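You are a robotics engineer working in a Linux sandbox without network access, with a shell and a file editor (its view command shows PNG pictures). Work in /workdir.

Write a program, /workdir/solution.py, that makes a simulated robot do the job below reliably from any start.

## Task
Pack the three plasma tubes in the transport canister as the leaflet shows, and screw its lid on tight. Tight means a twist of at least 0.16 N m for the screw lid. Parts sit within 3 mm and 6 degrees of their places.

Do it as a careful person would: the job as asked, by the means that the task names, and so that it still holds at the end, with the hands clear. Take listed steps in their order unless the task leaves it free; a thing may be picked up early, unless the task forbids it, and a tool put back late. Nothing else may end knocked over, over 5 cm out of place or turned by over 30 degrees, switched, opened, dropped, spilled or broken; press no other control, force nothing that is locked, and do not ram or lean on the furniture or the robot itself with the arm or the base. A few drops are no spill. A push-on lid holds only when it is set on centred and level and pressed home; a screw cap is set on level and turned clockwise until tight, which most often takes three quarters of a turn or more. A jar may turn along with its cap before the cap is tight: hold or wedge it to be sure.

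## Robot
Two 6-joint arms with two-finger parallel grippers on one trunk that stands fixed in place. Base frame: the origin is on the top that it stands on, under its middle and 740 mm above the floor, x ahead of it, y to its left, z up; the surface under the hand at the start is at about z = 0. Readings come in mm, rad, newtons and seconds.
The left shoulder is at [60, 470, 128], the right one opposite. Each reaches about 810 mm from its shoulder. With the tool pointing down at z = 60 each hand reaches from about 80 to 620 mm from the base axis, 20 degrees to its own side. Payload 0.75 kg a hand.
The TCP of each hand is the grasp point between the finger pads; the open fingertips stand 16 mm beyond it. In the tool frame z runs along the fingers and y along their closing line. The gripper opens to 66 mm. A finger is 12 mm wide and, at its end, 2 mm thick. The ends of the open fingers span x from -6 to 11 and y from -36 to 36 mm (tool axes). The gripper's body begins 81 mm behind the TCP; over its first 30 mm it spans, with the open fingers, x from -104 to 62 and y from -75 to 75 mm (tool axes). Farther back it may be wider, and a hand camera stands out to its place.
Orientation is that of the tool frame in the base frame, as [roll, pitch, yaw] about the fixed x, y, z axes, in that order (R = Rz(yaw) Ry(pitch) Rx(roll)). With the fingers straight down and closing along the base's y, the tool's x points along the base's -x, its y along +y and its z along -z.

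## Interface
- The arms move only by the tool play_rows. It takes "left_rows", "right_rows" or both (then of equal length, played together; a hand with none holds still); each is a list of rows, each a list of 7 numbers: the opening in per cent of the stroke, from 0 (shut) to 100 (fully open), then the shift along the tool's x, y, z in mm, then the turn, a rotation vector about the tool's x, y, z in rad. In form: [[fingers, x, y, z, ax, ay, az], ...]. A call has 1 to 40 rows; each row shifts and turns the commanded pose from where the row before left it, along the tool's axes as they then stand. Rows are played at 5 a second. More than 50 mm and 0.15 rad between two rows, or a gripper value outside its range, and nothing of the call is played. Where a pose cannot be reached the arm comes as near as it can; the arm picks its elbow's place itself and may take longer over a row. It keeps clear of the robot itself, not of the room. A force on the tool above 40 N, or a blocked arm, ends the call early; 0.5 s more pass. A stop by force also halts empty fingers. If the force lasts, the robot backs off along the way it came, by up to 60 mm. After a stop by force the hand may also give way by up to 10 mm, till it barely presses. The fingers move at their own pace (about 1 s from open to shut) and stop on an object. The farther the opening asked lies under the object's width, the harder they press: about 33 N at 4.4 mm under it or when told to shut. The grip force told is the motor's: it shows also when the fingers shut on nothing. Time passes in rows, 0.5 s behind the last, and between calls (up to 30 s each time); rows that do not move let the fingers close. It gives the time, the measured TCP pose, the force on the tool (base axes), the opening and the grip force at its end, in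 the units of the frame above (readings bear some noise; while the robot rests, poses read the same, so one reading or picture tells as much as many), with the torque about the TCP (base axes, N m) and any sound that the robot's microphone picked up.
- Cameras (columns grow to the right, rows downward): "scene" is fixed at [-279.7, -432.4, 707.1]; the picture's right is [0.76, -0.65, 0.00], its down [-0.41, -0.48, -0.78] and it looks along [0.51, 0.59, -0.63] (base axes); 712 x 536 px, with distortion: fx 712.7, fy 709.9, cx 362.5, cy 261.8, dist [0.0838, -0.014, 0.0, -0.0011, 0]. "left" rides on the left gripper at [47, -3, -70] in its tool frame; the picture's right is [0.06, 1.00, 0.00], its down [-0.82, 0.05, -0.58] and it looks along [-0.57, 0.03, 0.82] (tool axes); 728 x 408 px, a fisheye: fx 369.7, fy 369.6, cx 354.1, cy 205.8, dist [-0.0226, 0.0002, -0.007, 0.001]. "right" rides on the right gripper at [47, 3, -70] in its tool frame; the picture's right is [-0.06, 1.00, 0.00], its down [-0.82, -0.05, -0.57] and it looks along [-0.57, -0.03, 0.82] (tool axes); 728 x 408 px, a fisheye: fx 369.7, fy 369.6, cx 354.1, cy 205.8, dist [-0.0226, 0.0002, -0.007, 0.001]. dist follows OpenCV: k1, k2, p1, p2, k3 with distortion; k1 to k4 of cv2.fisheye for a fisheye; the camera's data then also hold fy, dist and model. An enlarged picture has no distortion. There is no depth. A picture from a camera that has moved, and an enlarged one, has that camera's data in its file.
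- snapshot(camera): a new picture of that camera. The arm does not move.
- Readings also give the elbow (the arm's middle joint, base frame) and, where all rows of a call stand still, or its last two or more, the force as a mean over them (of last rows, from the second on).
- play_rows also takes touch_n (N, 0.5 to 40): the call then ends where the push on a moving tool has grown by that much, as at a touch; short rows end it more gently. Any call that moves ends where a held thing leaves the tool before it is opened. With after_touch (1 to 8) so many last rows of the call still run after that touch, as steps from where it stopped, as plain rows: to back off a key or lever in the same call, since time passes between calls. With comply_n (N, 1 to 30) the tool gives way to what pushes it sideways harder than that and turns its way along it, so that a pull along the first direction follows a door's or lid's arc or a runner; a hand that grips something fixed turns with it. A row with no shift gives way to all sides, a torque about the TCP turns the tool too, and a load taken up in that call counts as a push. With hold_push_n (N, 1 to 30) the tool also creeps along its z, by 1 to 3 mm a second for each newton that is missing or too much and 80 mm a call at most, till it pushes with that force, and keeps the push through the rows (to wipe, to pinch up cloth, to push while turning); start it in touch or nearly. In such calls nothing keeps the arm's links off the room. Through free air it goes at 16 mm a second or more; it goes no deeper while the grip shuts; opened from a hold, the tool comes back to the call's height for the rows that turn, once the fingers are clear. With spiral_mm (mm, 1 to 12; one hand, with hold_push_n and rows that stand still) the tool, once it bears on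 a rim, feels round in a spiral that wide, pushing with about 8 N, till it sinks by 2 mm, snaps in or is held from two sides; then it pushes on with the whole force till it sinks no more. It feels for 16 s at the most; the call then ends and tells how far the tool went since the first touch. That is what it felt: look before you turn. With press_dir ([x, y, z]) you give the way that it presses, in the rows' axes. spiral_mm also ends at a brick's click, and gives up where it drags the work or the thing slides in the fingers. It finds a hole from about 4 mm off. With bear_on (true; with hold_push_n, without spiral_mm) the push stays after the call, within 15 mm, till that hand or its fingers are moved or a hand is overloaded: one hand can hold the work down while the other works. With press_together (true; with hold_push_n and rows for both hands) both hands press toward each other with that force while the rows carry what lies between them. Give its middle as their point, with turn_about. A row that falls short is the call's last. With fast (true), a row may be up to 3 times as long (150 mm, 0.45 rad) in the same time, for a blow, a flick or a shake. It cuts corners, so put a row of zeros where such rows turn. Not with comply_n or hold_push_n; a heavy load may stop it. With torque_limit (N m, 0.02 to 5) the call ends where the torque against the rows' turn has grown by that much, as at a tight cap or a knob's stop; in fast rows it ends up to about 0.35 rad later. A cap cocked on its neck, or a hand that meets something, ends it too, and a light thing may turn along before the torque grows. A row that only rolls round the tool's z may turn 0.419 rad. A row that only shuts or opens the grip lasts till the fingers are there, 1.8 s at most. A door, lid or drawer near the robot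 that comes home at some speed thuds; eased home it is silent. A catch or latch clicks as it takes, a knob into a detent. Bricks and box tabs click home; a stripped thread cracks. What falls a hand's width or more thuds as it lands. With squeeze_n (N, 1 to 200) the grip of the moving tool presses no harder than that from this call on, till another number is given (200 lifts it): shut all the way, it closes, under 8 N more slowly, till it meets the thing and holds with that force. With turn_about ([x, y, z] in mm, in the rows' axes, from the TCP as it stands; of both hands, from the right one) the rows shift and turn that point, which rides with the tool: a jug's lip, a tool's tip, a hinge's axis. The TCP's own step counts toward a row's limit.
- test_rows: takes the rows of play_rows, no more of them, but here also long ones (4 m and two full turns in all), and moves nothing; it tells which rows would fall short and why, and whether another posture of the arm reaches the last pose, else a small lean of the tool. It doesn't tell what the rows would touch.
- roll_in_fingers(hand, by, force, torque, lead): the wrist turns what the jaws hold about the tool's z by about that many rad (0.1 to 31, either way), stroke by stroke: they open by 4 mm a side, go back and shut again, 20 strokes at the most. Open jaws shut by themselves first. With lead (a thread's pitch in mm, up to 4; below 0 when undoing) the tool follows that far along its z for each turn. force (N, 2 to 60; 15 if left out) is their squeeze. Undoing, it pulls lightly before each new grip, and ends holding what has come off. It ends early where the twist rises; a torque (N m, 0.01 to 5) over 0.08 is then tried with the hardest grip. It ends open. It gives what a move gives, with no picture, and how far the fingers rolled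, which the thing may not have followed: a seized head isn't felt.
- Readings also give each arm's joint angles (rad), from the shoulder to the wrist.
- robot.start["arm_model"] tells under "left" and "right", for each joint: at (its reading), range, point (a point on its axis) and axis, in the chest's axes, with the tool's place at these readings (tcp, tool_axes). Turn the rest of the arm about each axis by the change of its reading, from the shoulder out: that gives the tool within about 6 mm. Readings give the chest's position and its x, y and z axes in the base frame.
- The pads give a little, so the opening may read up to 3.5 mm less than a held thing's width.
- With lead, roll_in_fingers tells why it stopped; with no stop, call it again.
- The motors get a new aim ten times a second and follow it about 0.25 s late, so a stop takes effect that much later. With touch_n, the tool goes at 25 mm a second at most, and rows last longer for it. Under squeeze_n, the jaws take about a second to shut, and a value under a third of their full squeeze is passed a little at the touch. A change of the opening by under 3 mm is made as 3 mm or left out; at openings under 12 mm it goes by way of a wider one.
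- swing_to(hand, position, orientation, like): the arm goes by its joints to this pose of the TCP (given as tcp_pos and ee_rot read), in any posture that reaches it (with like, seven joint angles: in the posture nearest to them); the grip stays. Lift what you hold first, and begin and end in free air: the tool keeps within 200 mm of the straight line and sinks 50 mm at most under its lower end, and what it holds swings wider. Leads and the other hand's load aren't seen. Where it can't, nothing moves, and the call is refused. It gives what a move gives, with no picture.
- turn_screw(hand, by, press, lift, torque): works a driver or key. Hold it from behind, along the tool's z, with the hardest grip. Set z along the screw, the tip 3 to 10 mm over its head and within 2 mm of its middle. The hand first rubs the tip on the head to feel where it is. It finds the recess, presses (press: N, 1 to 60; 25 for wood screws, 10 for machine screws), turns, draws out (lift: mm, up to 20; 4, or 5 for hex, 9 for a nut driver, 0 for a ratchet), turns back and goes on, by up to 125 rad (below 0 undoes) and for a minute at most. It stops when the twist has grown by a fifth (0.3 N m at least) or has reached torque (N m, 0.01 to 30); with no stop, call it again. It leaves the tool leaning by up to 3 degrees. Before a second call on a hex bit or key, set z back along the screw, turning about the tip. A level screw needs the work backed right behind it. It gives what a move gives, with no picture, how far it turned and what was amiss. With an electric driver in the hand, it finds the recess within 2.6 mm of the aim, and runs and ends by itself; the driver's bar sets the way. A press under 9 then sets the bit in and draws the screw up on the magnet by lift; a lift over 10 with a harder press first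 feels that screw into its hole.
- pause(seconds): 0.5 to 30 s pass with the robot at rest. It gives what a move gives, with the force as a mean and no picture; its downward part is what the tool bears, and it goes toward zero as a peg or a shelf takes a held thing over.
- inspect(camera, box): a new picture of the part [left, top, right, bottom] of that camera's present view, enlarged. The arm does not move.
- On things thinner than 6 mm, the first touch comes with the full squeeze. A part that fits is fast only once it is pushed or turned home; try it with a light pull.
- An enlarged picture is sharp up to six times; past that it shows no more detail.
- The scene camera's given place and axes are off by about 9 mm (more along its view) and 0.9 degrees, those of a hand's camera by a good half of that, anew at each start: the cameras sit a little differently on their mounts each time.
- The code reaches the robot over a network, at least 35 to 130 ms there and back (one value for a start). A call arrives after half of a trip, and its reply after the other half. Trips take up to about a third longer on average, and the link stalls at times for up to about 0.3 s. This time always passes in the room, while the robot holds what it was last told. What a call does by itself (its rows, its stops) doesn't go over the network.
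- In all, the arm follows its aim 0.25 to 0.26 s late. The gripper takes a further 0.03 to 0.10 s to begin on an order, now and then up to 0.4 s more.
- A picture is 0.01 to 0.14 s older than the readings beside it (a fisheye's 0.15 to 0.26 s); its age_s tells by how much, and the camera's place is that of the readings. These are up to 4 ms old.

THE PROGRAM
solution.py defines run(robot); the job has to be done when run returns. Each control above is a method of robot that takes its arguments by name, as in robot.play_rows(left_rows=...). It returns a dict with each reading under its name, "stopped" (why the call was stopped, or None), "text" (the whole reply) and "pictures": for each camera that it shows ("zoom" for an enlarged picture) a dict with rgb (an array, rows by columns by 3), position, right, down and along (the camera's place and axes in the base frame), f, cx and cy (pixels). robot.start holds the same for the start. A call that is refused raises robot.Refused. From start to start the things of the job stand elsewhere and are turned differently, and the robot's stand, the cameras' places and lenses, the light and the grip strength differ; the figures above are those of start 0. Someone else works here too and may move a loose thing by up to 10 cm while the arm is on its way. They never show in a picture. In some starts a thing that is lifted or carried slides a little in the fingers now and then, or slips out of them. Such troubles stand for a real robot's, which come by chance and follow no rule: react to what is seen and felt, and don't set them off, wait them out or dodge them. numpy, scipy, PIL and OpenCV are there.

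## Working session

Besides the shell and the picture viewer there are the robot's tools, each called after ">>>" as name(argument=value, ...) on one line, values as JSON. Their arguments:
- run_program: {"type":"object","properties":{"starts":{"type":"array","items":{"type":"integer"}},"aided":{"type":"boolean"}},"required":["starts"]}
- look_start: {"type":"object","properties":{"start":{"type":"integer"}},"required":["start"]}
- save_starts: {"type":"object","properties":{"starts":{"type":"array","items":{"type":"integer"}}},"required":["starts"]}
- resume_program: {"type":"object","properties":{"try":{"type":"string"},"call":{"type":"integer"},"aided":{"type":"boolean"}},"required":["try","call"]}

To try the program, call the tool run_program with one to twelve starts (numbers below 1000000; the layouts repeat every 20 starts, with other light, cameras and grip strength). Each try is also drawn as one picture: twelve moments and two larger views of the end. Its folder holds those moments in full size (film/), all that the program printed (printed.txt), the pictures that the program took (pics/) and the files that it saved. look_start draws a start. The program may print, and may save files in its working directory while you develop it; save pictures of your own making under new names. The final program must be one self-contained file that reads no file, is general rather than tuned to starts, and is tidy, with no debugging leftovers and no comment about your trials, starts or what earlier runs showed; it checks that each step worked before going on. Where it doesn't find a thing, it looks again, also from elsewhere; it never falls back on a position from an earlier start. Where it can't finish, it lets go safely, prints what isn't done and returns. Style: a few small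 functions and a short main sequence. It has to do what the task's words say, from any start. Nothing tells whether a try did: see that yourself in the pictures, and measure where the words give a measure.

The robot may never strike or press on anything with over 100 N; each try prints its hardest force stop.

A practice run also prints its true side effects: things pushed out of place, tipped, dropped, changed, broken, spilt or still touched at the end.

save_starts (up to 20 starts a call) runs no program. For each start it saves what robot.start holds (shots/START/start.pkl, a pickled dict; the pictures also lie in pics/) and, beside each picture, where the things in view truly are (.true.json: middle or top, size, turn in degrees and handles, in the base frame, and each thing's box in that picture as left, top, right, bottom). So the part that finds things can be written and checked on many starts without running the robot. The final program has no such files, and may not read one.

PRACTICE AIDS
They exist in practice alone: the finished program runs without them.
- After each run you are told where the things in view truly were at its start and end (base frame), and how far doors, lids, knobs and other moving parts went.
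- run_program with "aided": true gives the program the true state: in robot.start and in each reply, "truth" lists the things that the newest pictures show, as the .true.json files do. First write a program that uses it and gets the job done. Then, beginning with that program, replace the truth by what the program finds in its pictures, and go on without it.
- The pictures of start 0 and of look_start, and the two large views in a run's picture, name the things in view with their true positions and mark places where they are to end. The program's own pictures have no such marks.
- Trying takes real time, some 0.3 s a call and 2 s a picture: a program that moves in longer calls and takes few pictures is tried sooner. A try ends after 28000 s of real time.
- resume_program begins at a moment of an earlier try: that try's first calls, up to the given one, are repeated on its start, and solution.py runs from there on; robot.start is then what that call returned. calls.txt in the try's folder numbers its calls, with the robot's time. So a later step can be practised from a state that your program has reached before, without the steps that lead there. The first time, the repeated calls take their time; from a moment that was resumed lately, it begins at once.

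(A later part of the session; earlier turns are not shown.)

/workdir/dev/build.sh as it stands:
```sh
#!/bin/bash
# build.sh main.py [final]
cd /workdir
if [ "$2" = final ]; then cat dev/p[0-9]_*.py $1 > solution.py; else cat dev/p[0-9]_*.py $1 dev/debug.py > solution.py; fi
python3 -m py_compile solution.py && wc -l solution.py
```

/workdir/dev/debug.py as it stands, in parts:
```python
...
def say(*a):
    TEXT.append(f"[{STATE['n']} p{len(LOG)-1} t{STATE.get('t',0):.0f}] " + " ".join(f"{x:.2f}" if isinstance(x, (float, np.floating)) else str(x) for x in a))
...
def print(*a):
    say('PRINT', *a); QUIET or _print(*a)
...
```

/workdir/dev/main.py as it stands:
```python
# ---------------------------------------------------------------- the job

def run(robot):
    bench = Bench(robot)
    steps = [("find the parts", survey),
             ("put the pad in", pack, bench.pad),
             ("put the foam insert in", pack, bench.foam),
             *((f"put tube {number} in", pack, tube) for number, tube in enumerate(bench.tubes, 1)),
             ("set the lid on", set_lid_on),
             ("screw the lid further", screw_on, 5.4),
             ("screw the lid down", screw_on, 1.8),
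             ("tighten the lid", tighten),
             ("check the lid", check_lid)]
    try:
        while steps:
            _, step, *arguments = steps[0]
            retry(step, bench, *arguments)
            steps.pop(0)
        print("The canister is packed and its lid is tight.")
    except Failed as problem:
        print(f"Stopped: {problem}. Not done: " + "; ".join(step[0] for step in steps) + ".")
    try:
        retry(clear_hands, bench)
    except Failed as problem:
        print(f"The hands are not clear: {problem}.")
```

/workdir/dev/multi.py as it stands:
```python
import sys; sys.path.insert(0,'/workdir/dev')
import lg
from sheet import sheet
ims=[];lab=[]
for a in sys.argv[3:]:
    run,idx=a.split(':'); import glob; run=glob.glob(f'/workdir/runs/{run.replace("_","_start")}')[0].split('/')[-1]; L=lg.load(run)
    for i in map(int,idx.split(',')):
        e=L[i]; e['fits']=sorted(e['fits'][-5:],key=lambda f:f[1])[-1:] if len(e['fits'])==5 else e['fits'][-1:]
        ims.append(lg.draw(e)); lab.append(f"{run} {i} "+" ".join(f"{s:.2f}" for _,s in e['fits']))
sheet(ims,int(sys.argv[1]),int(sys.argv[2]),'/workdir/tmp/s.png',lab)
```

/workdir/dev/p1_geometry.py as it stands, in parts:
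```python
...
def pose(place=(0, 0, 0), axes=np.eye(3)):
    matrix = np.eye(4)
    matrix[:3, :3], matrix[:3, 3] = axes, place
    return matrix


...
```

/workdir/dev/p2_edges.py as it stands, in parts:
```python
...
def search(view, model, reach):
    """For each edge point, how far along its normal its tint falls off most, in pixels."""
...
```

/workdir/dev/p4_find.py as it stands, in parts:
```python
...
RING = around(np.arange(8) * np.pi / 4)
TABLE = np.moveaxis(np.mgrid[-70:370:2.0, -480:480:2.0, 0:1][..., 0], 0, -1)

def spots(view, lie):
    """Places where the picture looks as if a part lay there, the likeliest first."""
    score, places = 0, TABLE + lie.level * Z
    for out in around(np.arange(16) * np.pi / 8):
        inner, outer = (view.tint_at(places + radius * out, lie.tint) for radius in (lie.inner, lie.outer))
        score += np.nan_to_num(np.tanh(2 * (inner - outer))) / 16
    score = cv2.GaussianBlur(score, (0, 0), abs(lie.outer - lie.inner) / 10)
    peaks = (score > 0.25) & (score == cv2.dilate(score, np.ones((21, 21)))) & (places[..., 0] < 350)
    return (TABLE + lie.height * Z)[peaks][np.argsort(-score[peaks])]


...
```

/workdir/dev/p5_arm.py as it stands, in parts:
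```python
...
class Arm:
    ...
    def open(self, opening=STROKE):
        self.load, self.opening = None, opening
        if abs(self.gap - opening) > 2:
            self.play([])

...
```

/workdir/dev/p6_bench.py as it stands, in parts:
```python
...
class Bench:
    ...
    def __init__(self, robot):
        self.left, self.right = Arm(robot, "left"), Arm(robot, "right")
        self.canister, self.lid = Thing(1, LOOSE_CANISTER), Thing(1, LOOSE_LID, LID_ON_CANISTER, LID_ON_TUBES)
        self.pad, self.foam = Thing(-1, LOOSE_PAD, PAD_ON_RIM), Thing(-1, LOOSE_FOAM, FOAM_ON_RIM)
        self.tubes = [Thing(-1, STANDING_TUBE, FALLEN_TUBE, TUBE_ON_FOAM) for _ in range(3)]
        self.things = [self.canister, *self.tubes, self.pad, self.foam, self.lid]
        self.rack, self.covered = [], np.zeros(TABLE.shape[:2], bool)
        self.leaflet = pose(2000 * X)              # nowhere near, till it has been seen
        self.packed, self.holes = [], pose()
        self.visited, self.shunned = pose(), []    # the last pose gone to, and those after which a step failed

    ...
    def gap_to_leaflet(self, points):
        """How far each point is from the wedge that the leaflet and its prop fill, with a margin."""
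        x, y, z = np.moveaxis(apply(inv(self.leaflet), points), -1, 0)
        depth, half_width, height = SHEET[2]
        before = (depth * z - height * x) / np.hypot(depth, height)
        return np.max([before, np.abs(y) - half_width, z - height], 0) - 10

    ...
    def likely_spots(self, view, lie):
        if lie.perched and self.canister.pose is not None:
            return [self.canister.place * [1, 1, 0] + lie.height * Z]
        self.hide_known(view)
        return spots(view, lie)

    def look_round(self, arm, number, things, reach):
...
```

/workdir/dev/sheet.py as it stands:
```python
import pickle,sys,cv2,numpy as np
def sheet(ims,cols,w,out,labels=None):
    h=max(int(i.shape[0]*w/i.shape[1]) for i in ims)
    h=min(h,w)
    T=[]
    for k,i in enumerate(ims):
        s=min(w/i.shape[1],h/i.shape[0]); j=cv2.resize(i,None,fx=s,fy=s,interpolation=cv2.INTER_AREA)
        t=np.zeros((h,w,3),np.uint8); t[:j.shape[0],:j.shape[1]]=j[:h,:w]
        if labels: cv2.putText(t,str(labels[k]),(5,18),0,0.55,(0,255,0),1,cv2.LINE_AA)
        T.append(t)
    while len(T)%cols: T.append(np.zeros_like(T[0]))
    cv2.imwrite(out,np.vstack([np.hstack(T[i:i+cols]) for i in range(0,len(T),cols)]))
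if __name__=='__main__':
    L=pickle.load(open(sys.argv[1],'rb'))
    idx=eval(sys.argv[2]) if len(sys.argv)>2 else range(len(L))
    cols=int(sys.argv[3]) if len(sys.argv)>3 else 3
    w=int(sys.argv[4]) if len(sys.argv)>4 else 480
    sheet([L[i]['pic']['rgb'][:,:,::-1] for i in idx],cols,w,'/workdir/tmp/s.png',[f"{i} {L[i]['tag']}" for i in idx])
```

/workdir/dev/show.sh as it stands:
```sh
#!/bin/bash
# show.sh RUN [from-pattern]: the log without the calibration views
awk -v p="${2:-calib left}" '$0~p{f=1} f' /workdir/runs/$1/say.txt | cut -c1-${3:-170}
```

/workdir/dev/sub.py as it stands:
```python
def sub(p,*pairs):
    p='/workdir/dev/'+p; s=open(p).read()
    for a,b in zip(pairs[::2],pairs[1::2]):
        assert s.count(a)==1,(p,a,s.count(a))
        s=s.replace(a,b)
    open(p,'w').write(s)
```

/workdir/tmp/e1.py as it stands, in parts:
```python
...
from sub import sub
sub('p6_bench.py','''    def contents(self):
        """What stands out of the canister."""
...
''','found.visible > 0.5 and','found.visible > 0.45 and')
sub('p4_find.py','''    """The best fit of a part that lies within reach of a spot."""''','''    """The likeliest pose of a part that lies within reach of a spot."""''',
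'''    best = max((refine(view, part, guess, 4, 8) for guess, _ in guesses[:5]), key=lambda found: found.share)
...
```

>>> run_program(starts=[120,121,122,123,124,125,126,127,128,129])

```text
start 120: the program ran to its end; ended at 814 s after 396 calls; force stops 0; side effects: none; picture: runs/051_start120/film.png
truly, at the start (base frame, mm): transport canister middle [179.0, 17.0, 31.0], turned -112.0 degrees; absorbent pad middle [112.0, 249.0, 18.0], turned -91.0 degrees; foam insert middle [262.0, 267.0, 25.0], turned 132.0 degrees; plasma tube middle [110.0, 179.0, 51.0], turned -91.0 degrees; plasma tube middle [150.0, 178.0, 51.0], turned -91.0 degrees; plasma tube middle [190.0, 177.0, 51.0], turned -91.0 degrees; screw lid middle [245.0, -232.0, 30.0], turned 177.0 degrees; canister leaflet middle [429.0, -20.0, 133.0], turned -111.0 degrees; lid board middle [142.0, -187.0, 7.0], turned -99.0 degrees; tube board middle [146.0, 218.0, 19.0], turned -91.0 degrees
truly, at the end (base frame, mm): transport canister middle [182.0, 14.0, 31.0], turned -128.0 degrees; foam insert middle [182.0, 14.0, 45.0], turned 132.0 degrees; screw lid middle [182.0, 14.0, 80.0], turned 65.0 degrees; tube board middle [146.0, 218.0, 19.0], turned -91.0 degrees; lid board middle [142.0, -187.0, 7.0], turned -99.0 degrees
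The lid has taken a twist of 0.61 N m.
The canister is packed and its lid is tight.

start 121: the program ran to its end; ended at 717 s after 361 calls; force stops 0; side effects: none; picture: runs/051_start121/film.png
truly, at the start (base frame, mm): transport canister middle [171.0, -18.0, 31.0], turned -104.0 degrees; absorbent pad middle [112.0, 268.0, 18.0], turned -95.0 degrees; foam insert middle [234.0, 326.0, 25.0], turned 176.0 degrees; plasma tube middle [105.0, 199.0, 51.0], turned -95.0 degrees; plasma tube middle [145.0, 195.0, 51.0], turned -95.0 degrees; plasma tube middle [185.0, 192.0, 51.0], turned -95.0 degrees; screw lid middle [130.0, -248.0, 41.0], turned -73.0 degrees; canister leaflet middle [383.0, 17.0, 133.0], turned -93.0 degrees; tube board middle [144.0, 235.0, 19.0], turned -95.0 degrees; lid board middle [126.0, -206.0, 7.0], turned -117.0 degrees
truly, at the end (base frame, mm): transport canister middle [178.0, -21.0, 31.0], turned -122.0 degrees; absorbent pad middle [178.0, -21.0, 12.0], turned -98.0 degrees; foam insert middle [178.0, -21.0, 45.0], turned 160.0 degrees; plasma tube middle [166.0, -23.0, 61.0], turned -116.0 degrees; plasma tube middle [186.0, -30.0, 61.0], turned -120.0 degrees; plasma tube middle [183.0, -9.0, 61.0], turned -129.0 degrees; screw lid middle [178.0, -21.0, 80.0], turned 87.0 degrees; tube board middle [144.0, 235.0, 19.0], turned -95.0 degrees; lid board middle [126.0, -206.0, 7.0], turned -117.0 degrees; canister leaflet middle [383.0, 17.0, 133.0], turned -93.0 degrees
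The lid has taken a twist of 0.69 N m.
The canister is packed and its lid is tight.

start 122: the program ran to its end; ended at 734 s after 372 calls; force stops 0; side effects: none; picture: runs/051_start122/film.png
truly, at the start (base frame, mm): transport canister middle [101.0, -89.0, 31.0], turned -127.0 degrees; absorbent pad middle [43.0, 230.0, 18.0], turned 20.0 degrees; foam insert middle [175.0, 271.0, 30.0], turned -48.0 degrees; plasma tube middle [88.0, 132.0, 51.0], turned -87.0 degrees; plasma tube middle [128.0, 134.0, 51.0], turned -87.0 degrees; plasma tube middle [168.0, 136.0, 51.0], turned -87.0 degrees; screw lid middle [131.0, -206.0, 34.0], turned -111.0 degrees; canister leaflet middle [355.0, -152.0, 133.0], turned -84.0 degrees; tube board middle [121.0, 174.0, 19.0], turned -87.0 degrees; lid board middle [51.0, -278.0, 7.0], turned -78.0 degrees
truly, at the end (base frame, mm): transport canister middle [108.0, -42.0, 31.0], turned -142.0 degrees; foam insert middle [108.0, -42.0, 45.0], turned -81.0 degrees; plasma tube middle [97.0, -44.0, 61.0], turned -118.0 degrees; screw lid middle [108.0, -42.0, 80.0], turned 163.0 degrees; lid board middle [51.0, -278.0, 7.0], turned -78.0 degrees; canister leaflet middle [355.0, -152.0, 133.0], turned -84.0 degrees; tube board middle [121.0, 174.0, 19.0], turned -87.0 degrees
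the lid is not where it was; trying again
The lid has taken a twist of 0.37 N m.
The canister is packed and its lid is tight.

start 123: the program ran to its end; ended at 712 s after 351 calls; force stops 0; side effects: none; picture: runs/051_start123/film.png
truly, at the start (base frame, mm): transport canister middle [117.0, -16.0, 31.0], turned -97.0 degrees; absorbent pad middle [20.0, 264.0, 18.0], turned 94.0 degrees; foam insert middle [203.0, 276.0, 30.0], turned 45.0 degrees; plasma tube middle [63.0, 170.0, 51.0], turned -90.0 degrees; plasma tube middle [103.0, 170.0, 51.0], turned -90.0 degrees; plasma tube middle [143.0, 170.0, 51.0], turned -90.0 degrees; screw lid middle [160.0, -145.0, 38.0], turned -35.0 degrees; canister leaflet middle [399.0, 15.0, 133.0], turned -106.0 degrees; lid board middle [108.0, -186.0, 7.0], turned -123.0 degrees; tube board middle [98.0, 210.0, 19.0], turned -90.0 degrees
truly, at the end (base frame, mm): transport canister middle [123.0, -20.0, 31.0], turned -116.0 degrees; absorbent pad middle [123.0, -20.0, 12.0], turned 93.0 degrees; foam insert middle [123.0, -20.0, 45.0], turned 12.0 degrees; plasma tube middle [132.0, -12.0, 61.0], turned -97.0 degrees; plasma tube middle [111.0, -16.0, 61.0], turned -123.0 degrees; plasma tube middle [126.0, -32.0, 61.0], turned -107.0 degrees; screw lid middle [123.0, -20.0, 80.0], turned 107.0 degrees; tube board middle [98.0, 210.0, 19.0], turned -90.0 degrees; lid board middle [108.0, -186.0, 7.0], turned -123.0 degrees; canister leaflet middle [399.0, 15.0, 133.0], turned -106.0 degrees
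The lid has taken a twist of 0.39 N m.
The canister is packed and its lid is tight.

start 124: the program ran to its end; ended at 777 s after 367 calls; force stops 0; side effects: none; picture: runs/051_start124/film.png
truly, at the start (base frame, mm): transport canister middle [138.0, 3.0, 31.0], turned -81.0 degrees; absorbent pad middle [25.0, 285.0, 15.0], turned -113.0 degrees; foam insert middle [229.0, 280.0, 25.0], turned -86.0 degrees; plasma tube middle [40.0, 155.0, 51.0], turned -98.0 degrees; plasma tube middle [80.0, 149.0, 51.0], turned -98.0 degrees; plasma tube middle [119.0, 143.0, 51.0], turned -98.0 degrees; screw lid middle [57.0, -234.0, 41.0], turned -101.0 degrees; canister leaflet middle [368.0, 79.0, 133.0], turned -90.0 degrees; lid board middle [51.0, -180.0, 7.0], turned -56.0 degrees; tube board middle [80.0, 189.0, 19.0], turned -98.0 degrees
truly, at the end (base frame, mm): transport canister middle [139.0, -3.0, 31.0], turned -99.0 degrees; absorbent pad middle [140.0, -3.0, 12.0], turned -32.0 degrees; foam insert middle [139.0, -3.0, 45.0], turned -89.0 degrees; plasma tube middle [127.0, -3.0, 61.0], turned -117.0 degrees; plasma tube middle [145.0, -14.0, 61.0], turned -117.0 degrees; screw lid middle [139.0, -3.0, 80.0], turned 70.0 degrees; tube board middle [80.0, 189.0, 19.0], turned -98.0 degrees; lid board middle [51.0, -180.0, 7.0], turned -56.0 degrees; canister leaflet middle [368.0, 79.0, 133.0], turned -90.0 degrees
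the pad lies differently; trying again
The lid has taken a twist of 0.41 N m.
The canister is packed and its lid is tight.

start 125: the program ran to its end; ended at 739 s after 366 calls; force stops 0; side effects: none; picture: runs/051_start125/film.png
truly, at the start (base frame, mm): transport canister middle [112.0, -29.0, 31.0], turned -83.0 degrees; absorbent pad middle [55.0, 135.0, 15.0], turned 136.0 degrees; foam insert middle [173.0, 279.0, 25.0], turned 34.0 degrees; plasma tube middle [112.0, 108.0, 51.0], turned -96.0 degrees; plasma tube middle [151.0, 104.0, 51.0], turned -96.0 degrees; plasma tube middle [191.0, 100.0, 51.0], turned -96.0 degrees; screw lid middle [78.0, -293.0, 37.0], turned -110.0 degrees; canister leaflet middle [380.0, 60.0, 133.0], turned -91.0 degrees; tube board middle [151.0, 144.0, 19.0], turned -96.0 degrees; lid board middle [29.0, -246.0, 7.0], turned -81.0 degrees
truly, at the end (base frame, mm): transport canister middle [119.0, -31.0, 31.0], turned -100.0 degrees; foam insert middle [119.0, -32.0, 45.0], turned 10.0 degrees; plasma tube middle [108.0, -27.0, 61.0], turned -113.0 degrees; plasma tube middle [121.0, -44.0, 61.0], turned -105.0 degrees; screw lid middle [119.0, -31.0, 80.0], turned -1.0 degrees; lid board middle [29.0, -246.0, 7.0], turned -81.0 degrees; tube board middle [151.0, 144.0, 19.0], turned -96.0 degrees; canister leaflet middle [380.0, 60.0, 133.0], turned -91.0 degrees
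the foam insert is not where it was; trying again
The lid has taken a twist of 0.57 N m.
The canister is packed and its lid is tight.

start 126: the program ran to its end; ended at 709 s after 353 calls; force stops 0; side effects: none; picture: runs/051_start126/film.png
truly, at the start (base frame, mm): transport canister middle [126.0, -59.0, 31.0], turned -69.0 degrees; absorbent pad middle [21.0, 148.0, 18.0], turned -151.0 degrees; foam insert middle [176.0, 287.0, 30.0], turned -25.0 degrees; plasma tube middle [75.0, 129.0, 51.0], turned -76.0 degrees; plasma tube middle [114.0, 138.0, 51.0], turned -76.0 degrees; plasma tube middle [153.0, 148.0, 51.0], turned -76.0 degrees; screw lid middle [93.0, -288.0, 37.0], turned 121.0 degrees; canister leaflet middle [390.0, -60.0, 133.0], turned -102.0 degrees; lid board middle [146.0, -245.0, 7.0], turned -94.0 degrees; tube board middle [100.0, 176.0, 19.0], turned -76.0 degrees
truly, at the end (base frame, mm): transport canister middle [127.0, -46.0, 31.0], turned -88.0 degrees; foam insert middle [127.0, -47.0, 45.0], turned -67.0 degrees; plasma tube middle [116.0, -51.0, 61.0], turned -109.0 degrees; plasma tube middle [136.0, -54.0, 61.0], turned -97.0 degrees; screw lid middle [127.0, -46.0, 80.0], turned -91.0 degrees; lid board middle [146.0, -245.0, 7.0], turned -94.0 degrees; tube board middle [100.0, 176.0, 19.0], turned -76.0 degrees; canister leaflet middle [390.0, -60.0, 133.0], turned -102.0 degrees
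The lid has taken a twist of 0.47 N m.
The canister is packed and its lid is tight.

start 127: the program ran to its end; ended at 728 s after 375 calls; force stops 0; side effects: none; picture: runs/051_start127/film.png
truly, at the start (base frame, mm): transport canister middle [150.0, -119.0, 31.0], turned -106.0 degrees; absorbent pad middle [67.0, 121.0, 18.0], turned 168.0 degrees; foam insert middle [247.0, 203.0, 25.0], turned -126.0 degrees; plasma tube middle [108.0, 73.0, 51.0], turned -92.0 degrees; plasma tube middle [148.0, 72.0, 51.0], turned -92.0 degrees; plasma tube middle [188.0, 70.0, 51.0], turned -92.0 degrees; screw lid middle [94.0, -244.0, 35.0], turned 95.0 degrees; canister leaflet middle [413.0, -137.0, 133.0], turned -104.0 degrees; tube board middle [144.0, 112.0, 19.0], turned -92.0 degrees; lid board middle [161.0, -302.0, 7.0], turned -96.0 degrees
truly, at the end (base frame, mm): transport canister middle [143.0, -43.0, 31.0], turned -126.0 degrees; foam insert middle [142.0, -43.0, 45.0], turned -143.0 degrees; plasma tube middle [137.0, -55.0, 61.0], turned -157.0 degrees; screw lid middle [143.0, -43.0, 80.0], turned -138.0 degrees; lid board middle [161.0, -302.0, 7.0], turned -96.0 degrees; canister leaflet middle [413.0, -137.0, 133.0], turned -104.0 degrees; tube board middle [144.0, 112.0, 19.0], turned -92.0 degrees
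The lid has taken a twist of 0.57 N m.
The canister is packed and its lid is tight.

start 128: the program ran to its end; ended at 845 s after 416 calls; force stops 0; side effects: none; picture: runs/051_start128/film.png
truly, at the start (base frame, mm): transport canister middle [162.0, 31.0, 31.0], turned -67.0 degrees; absorbent pad middle [141.0, 259.0, 17.0], turned 109.0 degrees; foam insert middle [274.0, 290.0, 25.0], turned 178.0 degrees; plasma tube middle [64.0, 152.0, 51.0], turned -102.0 degrees; plasma tube middle [103.0, 144.0, 51.0], turned -102.0 degrees; plasma tube middle [142.0, 136.0, 51.0], turned -102.0 degrees; screw lid middle [167.0, -134.0, 30.0], turned 175.0 degrees; tube board middle [106.0, 184.0, 19.0], turned -102.0 degrees; lid board middle [146.0, -223.0, 7.0], turned -95.0 degrees; canister leaflet middle [452.0, -41.0, 133.0], turned -77.0 degrees
truly, at the end (base frame, mm): transport canister middle [168.0, 28.0, 31.0], turned -85.0 degrees; absorbent pad middle [168.0, 27.0, 12.0], turned 24.0 degrees; foam insert middle [168.0, 28.0, 45.0], turned 142.0 degrees; plasma tube middle [173.0, 17.0, 61.0], turned -110.0 degrees; plasma tube middle [176.0, 38.0, 61.0], turned -120.0 degrees; screw lid middle [168.0, 28.0, 80.0], turned -73.0 degrees; lid board middle [146.0, -223.0, 7.0], turned -95.0 degrees; tube board middle [106.0, 185.0, 19.0], turned -102.0 degrees; canister leaflet middle [452.0, -41.0, 133.0], turned -77.0 degrees
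the foam insert is not where it was; trying again
The lid has taken a twist of 0.37 N m.
The canister is packed and its lid is tight.

start 129: the program ran to its end; ended at 713 s after 366 calls; force stops 0; side effects: none; picture: runs/051_start129/film.png
truly, at the start (base frame, mm): transport canister middle [193.0, -27.0, 31.0], turned -59.0 degrees; absorbent pad middle [131.0, 274.0, 16.0], turned -120.0 degrees; foam insert middle [206.0, 262.0, 32.0], turned 123.0 degrees; plasma tube middle [55.0, 168.0, 51.0], turned -104.0 degrees; plasma tube middle [94.0, 159.0, 51.0], turned -104.0 degrees; plasma tube middle [133.0, 149.0, 51.0], turned -104.0 degrees; screw lid middle [97.0, -212.0, 35.0], turned 167.0 degrees; canister leaflet middle [411.0, 51.0, 133.0], turned -80.0 degrees; lid board middle [180.0, -197.0, 7.0], turned -118.0 degrees; tube board middle [99.0, 199.0, 19.0], turned -104.0 degrees
truly, at the end (base frame, mm): transport canister middle [199.0, -25.0, 31.0], turned -83.0 degrees; absorbent pad middle [199.0, -25.0, 12.0], turned 163.0 degrees; foam insert middle [199.0, -25.0, 45.0], turned 97.0 degrees; screw lid middle [199.0, -25.0, 80.0], turned -49.0 degrees; lid board middle [180.0, -197.0, 7.0], turned -118.0 degrees; tube board middle [99.0, 199.0, 19.0], turned -104.0 degrees; canister leaflet middle [411.0, 51.0, 133.0], turned -80.0 degrees
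The lid has taken a twist of 0.48 N m.
The canister is packed and its lid is tight.
```

```bash
cd /workdir; cat > dev/health.py <<'EOF'
"""near misses in debug logs"""
import sys,glob,re,numpy as np
for f in sorted(sum((glob.glob(a+'/say.txt') for a in sys.argv[1:]),[])):
    out=[]; txt=open(f).read(); step=''
    for l in txt.split('\n'):
        b=re.sub(r'^\[\d+ (p-?\d+) t\d+\]\s*',r'\1 ',l)
        if 'STEP' in b: step=b.split('STEP')[1]
        if re.search('TEXT|STOPPED|SHORT|Traceback',b): out.append(b[:150])
        if 'PRINT' in b and 'trying' in b: out.append(b.replace('PRINT ','').replace('; trying again','')[:80])
        m=re.search(r'see ([a-z ]+) \[.*?\] ax\[.*?\] ([\d.]+) ([\d.]+)',b)
        if m and 'survey' not in step and 'mount' not in step and 0.5<float(m[2])<0.72: out.append(f"{b.split()[0]} weak {m[1]} {m[2]} {m[3]}")
        m=re.search(r'load \[.*?\] ax\[.*?\] ([\d.]+) ([\d.]+)',b)
        if m and float(m[1])<0.72: out.append(f"{b.split()[0]} weak load{step} {m[1]}")
        m=re.search(r'excess ([a-z ]+) (\S+)',b)
        if m and (m[2]=='None' or abs(float(m[2]))>(2 if 'pad' not in m[1] else 6)): out.append(b[:40])
        m=re.search(r'gripped.*cost ([\d.]+).*off \[(.*?)\]',b)
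        if m and (float(m[1])>6.5 or np.abs(np.array(m[2].split(),float)).max()>3): out.append(b[:80])
        m=re.search(r'mount \w+ ([\d.]+)',b)
        if m and float(m[1])<0.82: out.append(b)
    if txt.count('] leaflet')!=2 or 'leaflet right [2000' in txt or 'leaflet left [2000' in txt: out.append('LEAFLET '+str(re.findall(r'leaflet (.*)',txt)))
    print(f.split('/')[-2],' | '.join(out))
EOF
python3 dev/health.py 'runs/051_*'
```

```text
051_start120 
051_start121 
051_start122 p58 excess tube -2.13  | p65 the lid is not where it was
051_start123 
051_start124 p36 the pad lies differently
051_start125 p29 weak tube 0.53 1.00 | p42 the foam insert is not where it was | p56 excess tube -2.61  | p57 gripped left tube gap 14.80 cost 0.35 bend 1 off [-0.33  0.21 -3.63] q [1.32
051_start126 p58 excess tube -2.18 
051_start127 p58 excess tube -2.14  | p64 excess tube -2.80 
051_start128 p39 the foam insert is not where it was | p42 weak foam insert 0.58 1.00 | p45 weak foam insert 0.60 1.00 | p73 excess tube -2.07  | p76 gripped left lid gap 58.60 cost 1.13 bend 1 off [ 0.12  3.08 -1.23] q [ 0.79
051_start129 p50 excess tube -2.19  | p56 excess tube -2.40 
```

View /workdir/runs/051_start127/film.png

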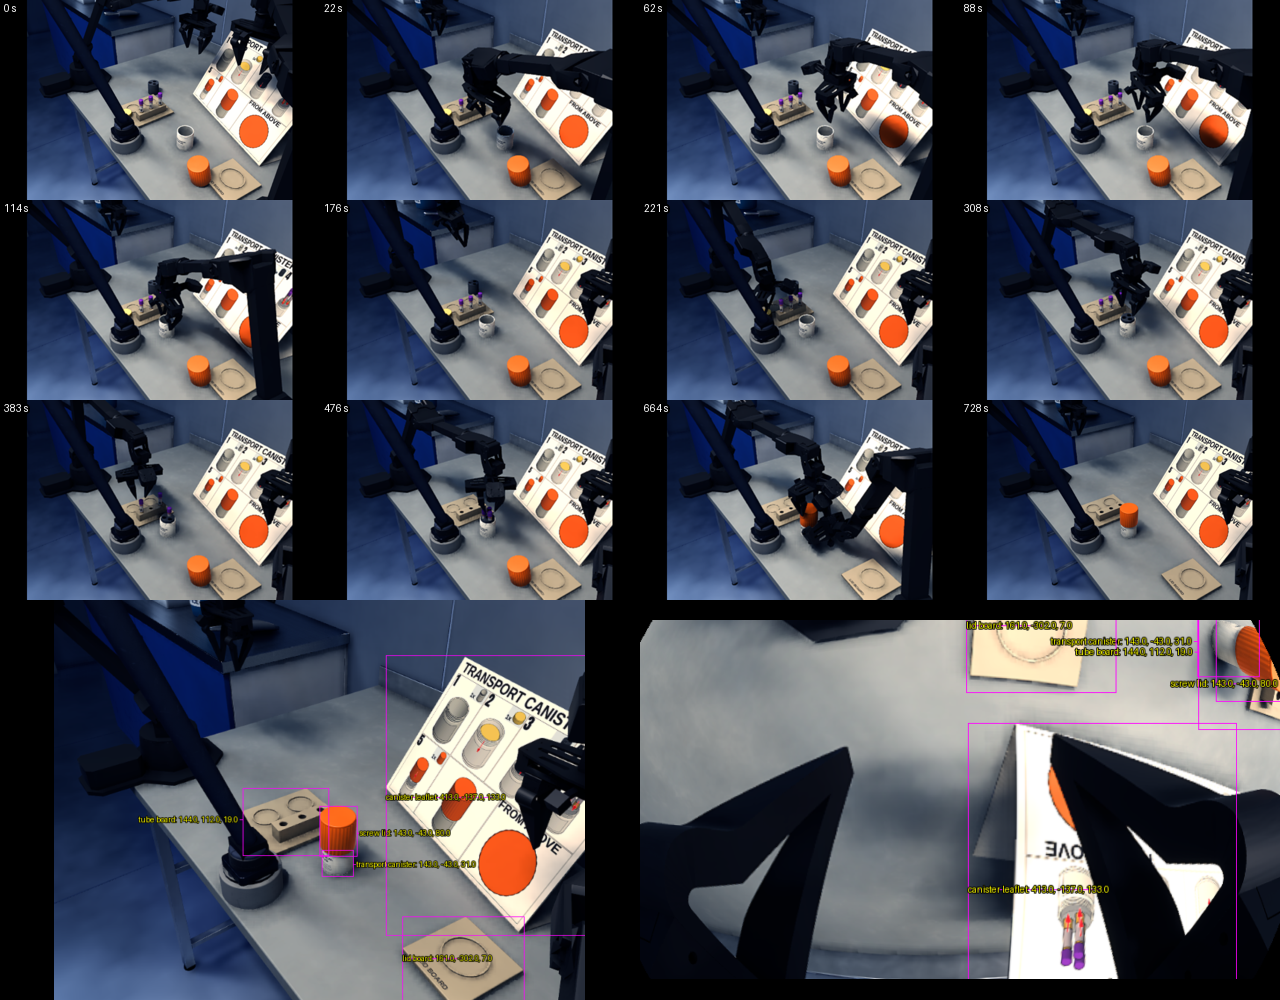

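```bash
cd /workdir; dev/show.sh 051_start128 "STEP foam" 150 | head -24;  dev/show.sh 051_start128 "STEP set_lid" 150 | head -14; python3 dev/multi.py 4 400 051_128:39,40,41,42,43,44,45,46
```

```text
[113 p38 t238] STEP foam insert pack
[117 p39 t246]   see foam insert [293.  303.9  26.2] ax[-0.02 -0.01  1.  ] 0.01 1.00  
[117 p39 t246] PRINT the foam insert is not where it was; trying again
[123 p41 t259]   see foam insert [361.3 180.7  19.4] ax[-0.26  0.96  0.03] 0.43 1.00  
[125 p42 t267]   see foam insert [28.9 28.7 28.7] ax[-0.83  0.55 -0.1 ] 0.58 1.00  
[127 p43 t271]   see foam insert [164.5  20.9  70.8] ax[ 0.05 -0.22  0.97] 0.38 1.00  
[132 p45 t285]   see foam insert [ 27.8 -33.7  28.9] ax[0.85 0.51 0.1 ] 0.60 1.00  
[134 p46 t289]   see foam insert [161.7  25.8  85.4] ax[-0.    0.08  1.  ] 0.36 1.00  
[139 p48 t303]   see foam insert [326.9 169.8  30.6] ax[-0.96  0.26 -0.05] 0.29 0.80  
[141 p49 t307]   see foam insert [282.  385.5  27. ] ax[-0.01  0.    1.  ] 0.95 0.93  
[145 p50 t314]   see foam insert [282.1 385.4  26.1] ax[-0.01  0.    1.  ] 0.98 1.00  
[153 p50 t328]   gripped left foam insert gap 37.60 cost 0.22 bend 1 off [-0.62 -0.12 -0.97] q [ 0.36 -0.2   2.42  0.    0.92  0.14]
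[158 p51 t338]   load [ 3.2  0.1 32.4] ax[ 0.01  0.   -1.  ] 1.00 0.80 gap 34.40
[159 p52 t338]   see canister [162.   29.7  30.4] ax[-0.  0.  1.] 0.96 1.00  
[168 p52 t354]   hover [-0.33  0.97 11.39]
[170 p52 t358]   lowered [ 0.38 -0.03  1.09] [0.8, -2.4, 5.5]
[172 p52 t362]   hover [ 0.01  0.91 28.45]
[176 p52 t370]   lowered [0.58 0.8  0.43] [0.1, -1.5, 5.9]
[182 p53 t379]   see canister [165.8  28.8  30.7] ax[-0.01  0.01  1.  ] 0.92 0.62  
[184 p55 t379]   holes -47.37
[184 p55 t379]   excess foam insert -0.70 
[184 p55 t379] STEP tube pack
[187 p56 t386]   see tube [102.2 144.2  49.2] ax[ 0.02 -0.    1.  ] 0.85 1.00  
[194 p56 t399]   gripped left tube gap 14.70 cost 0.21 bend 1 off [ 0.21  1.84 -1.5 ] q [1.43 0.   2.04 0.   1.1  1.24]
[274 p73 t540] STEP set_lid_on
[278 p74 t550]   see lid [ 166.6 -133.8   28.5] ax[ 0.09  1.   -0.01] 0.98 1.00  
[287 p74 t566]   gripped left lid gap 58.80 cost 3.54 bend 1 off [-0.78  0.35 -0.46] q [ 1.2   0.71  1.4   1.1   0.7  -0.96]
[292 p75 t582]   load [2.2 0.1 7.8] ax[ 0.73  0.02 -0.69] 1.00 0.78 gap 58.80
[299 p75 t596]   stood
[304 p76 t604]   see lid [227.  297.   28.9] ax[ 0. -0.  1.] 0.96 1.00  
[313 p76 t619]   gripped left lid gap 58.60 cost 1.13 bend 1 off [ 0.12  3.08 -1.23] q [ 0.79 -0.18  2.41  0.01  0.92  0.61]
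[317 p77 t630]   load [ 1.2  0.1 19.7] ax[ 0.02  0.01 -1.  ] 0.97 0.76 gap 58.60
[318 p78 t630]   see canister [165.4  28.4  29.8] ax[ 0.01 -0.    1.  ] 0.84 0.64  
[319 p79 t630]   holes 70.84
[333 p79 t662] STEP screw_on
[339 p80 t690]   see lid [165.   27.7  81. ] ax[ 0.   -0.01  1.  ] 0.98 1.00  
[346 p80 t702]   gripped right lid gap 58.80 cost 0.55 bend 1 off [-0.84 -0.41 -0.45] q [ 1.37  0.56  1.16  0.02  1.39 -2.7 ]
[351 p80 t718] STEP screw_on
```

View /workdir/tmp/s.png

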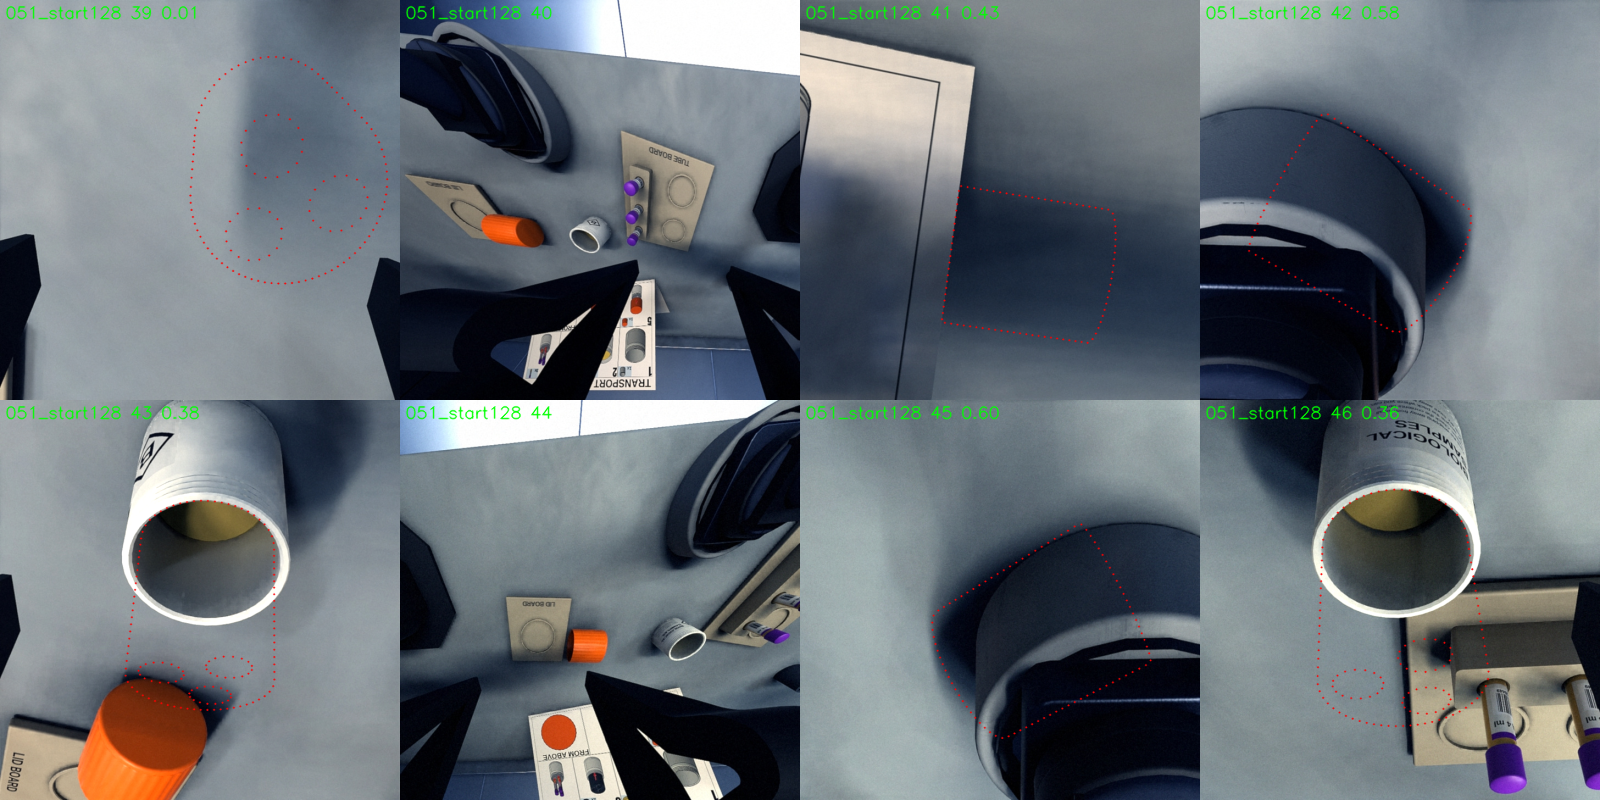

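```bash
cd /workdir/dev && python3 - <<'EOF'
from sub import sub
sub('p4_find.py','np.mgrid[-70:370:2.0,','np.mgrid[-70:410:2.0,',''' & (places[..., 0] < 350)
''','\n')
sub('p6_bench.py','''        self.leaflet = pose(2000 * X)              # nowhere near, till it has been seen
''','''        self.leaflet = pose(360 * X)               # beyond the work, till it has been seen
''','''        return spots(view, lie)
''','''        return [spot for spot in spots(view, lie) if self.gap_to_leaflet(spot) > 0]
''')
EOF
cd /workdir; sed -i "s/'leaflet right \[2000' in txt or 'leaflet left \[2000' in txt/re.search(r'leaflet \\\\w+ \\\\[360\\\\. ',txt)/; s/>(2 if 'pad'/>(3 if 'pad'/" dev/health.py; grep -n LEAFLET dev/health.py; dev/build.sh dev/main.py
```

```text
20:    if txt.count('] leaflet')!=2 or re.search(r'leaflet \w+ \[360\. ',txt): out.append('LEAFLET '+str(re.findall(r'leaflet (.*)',txt)))
1802 solution.py
```

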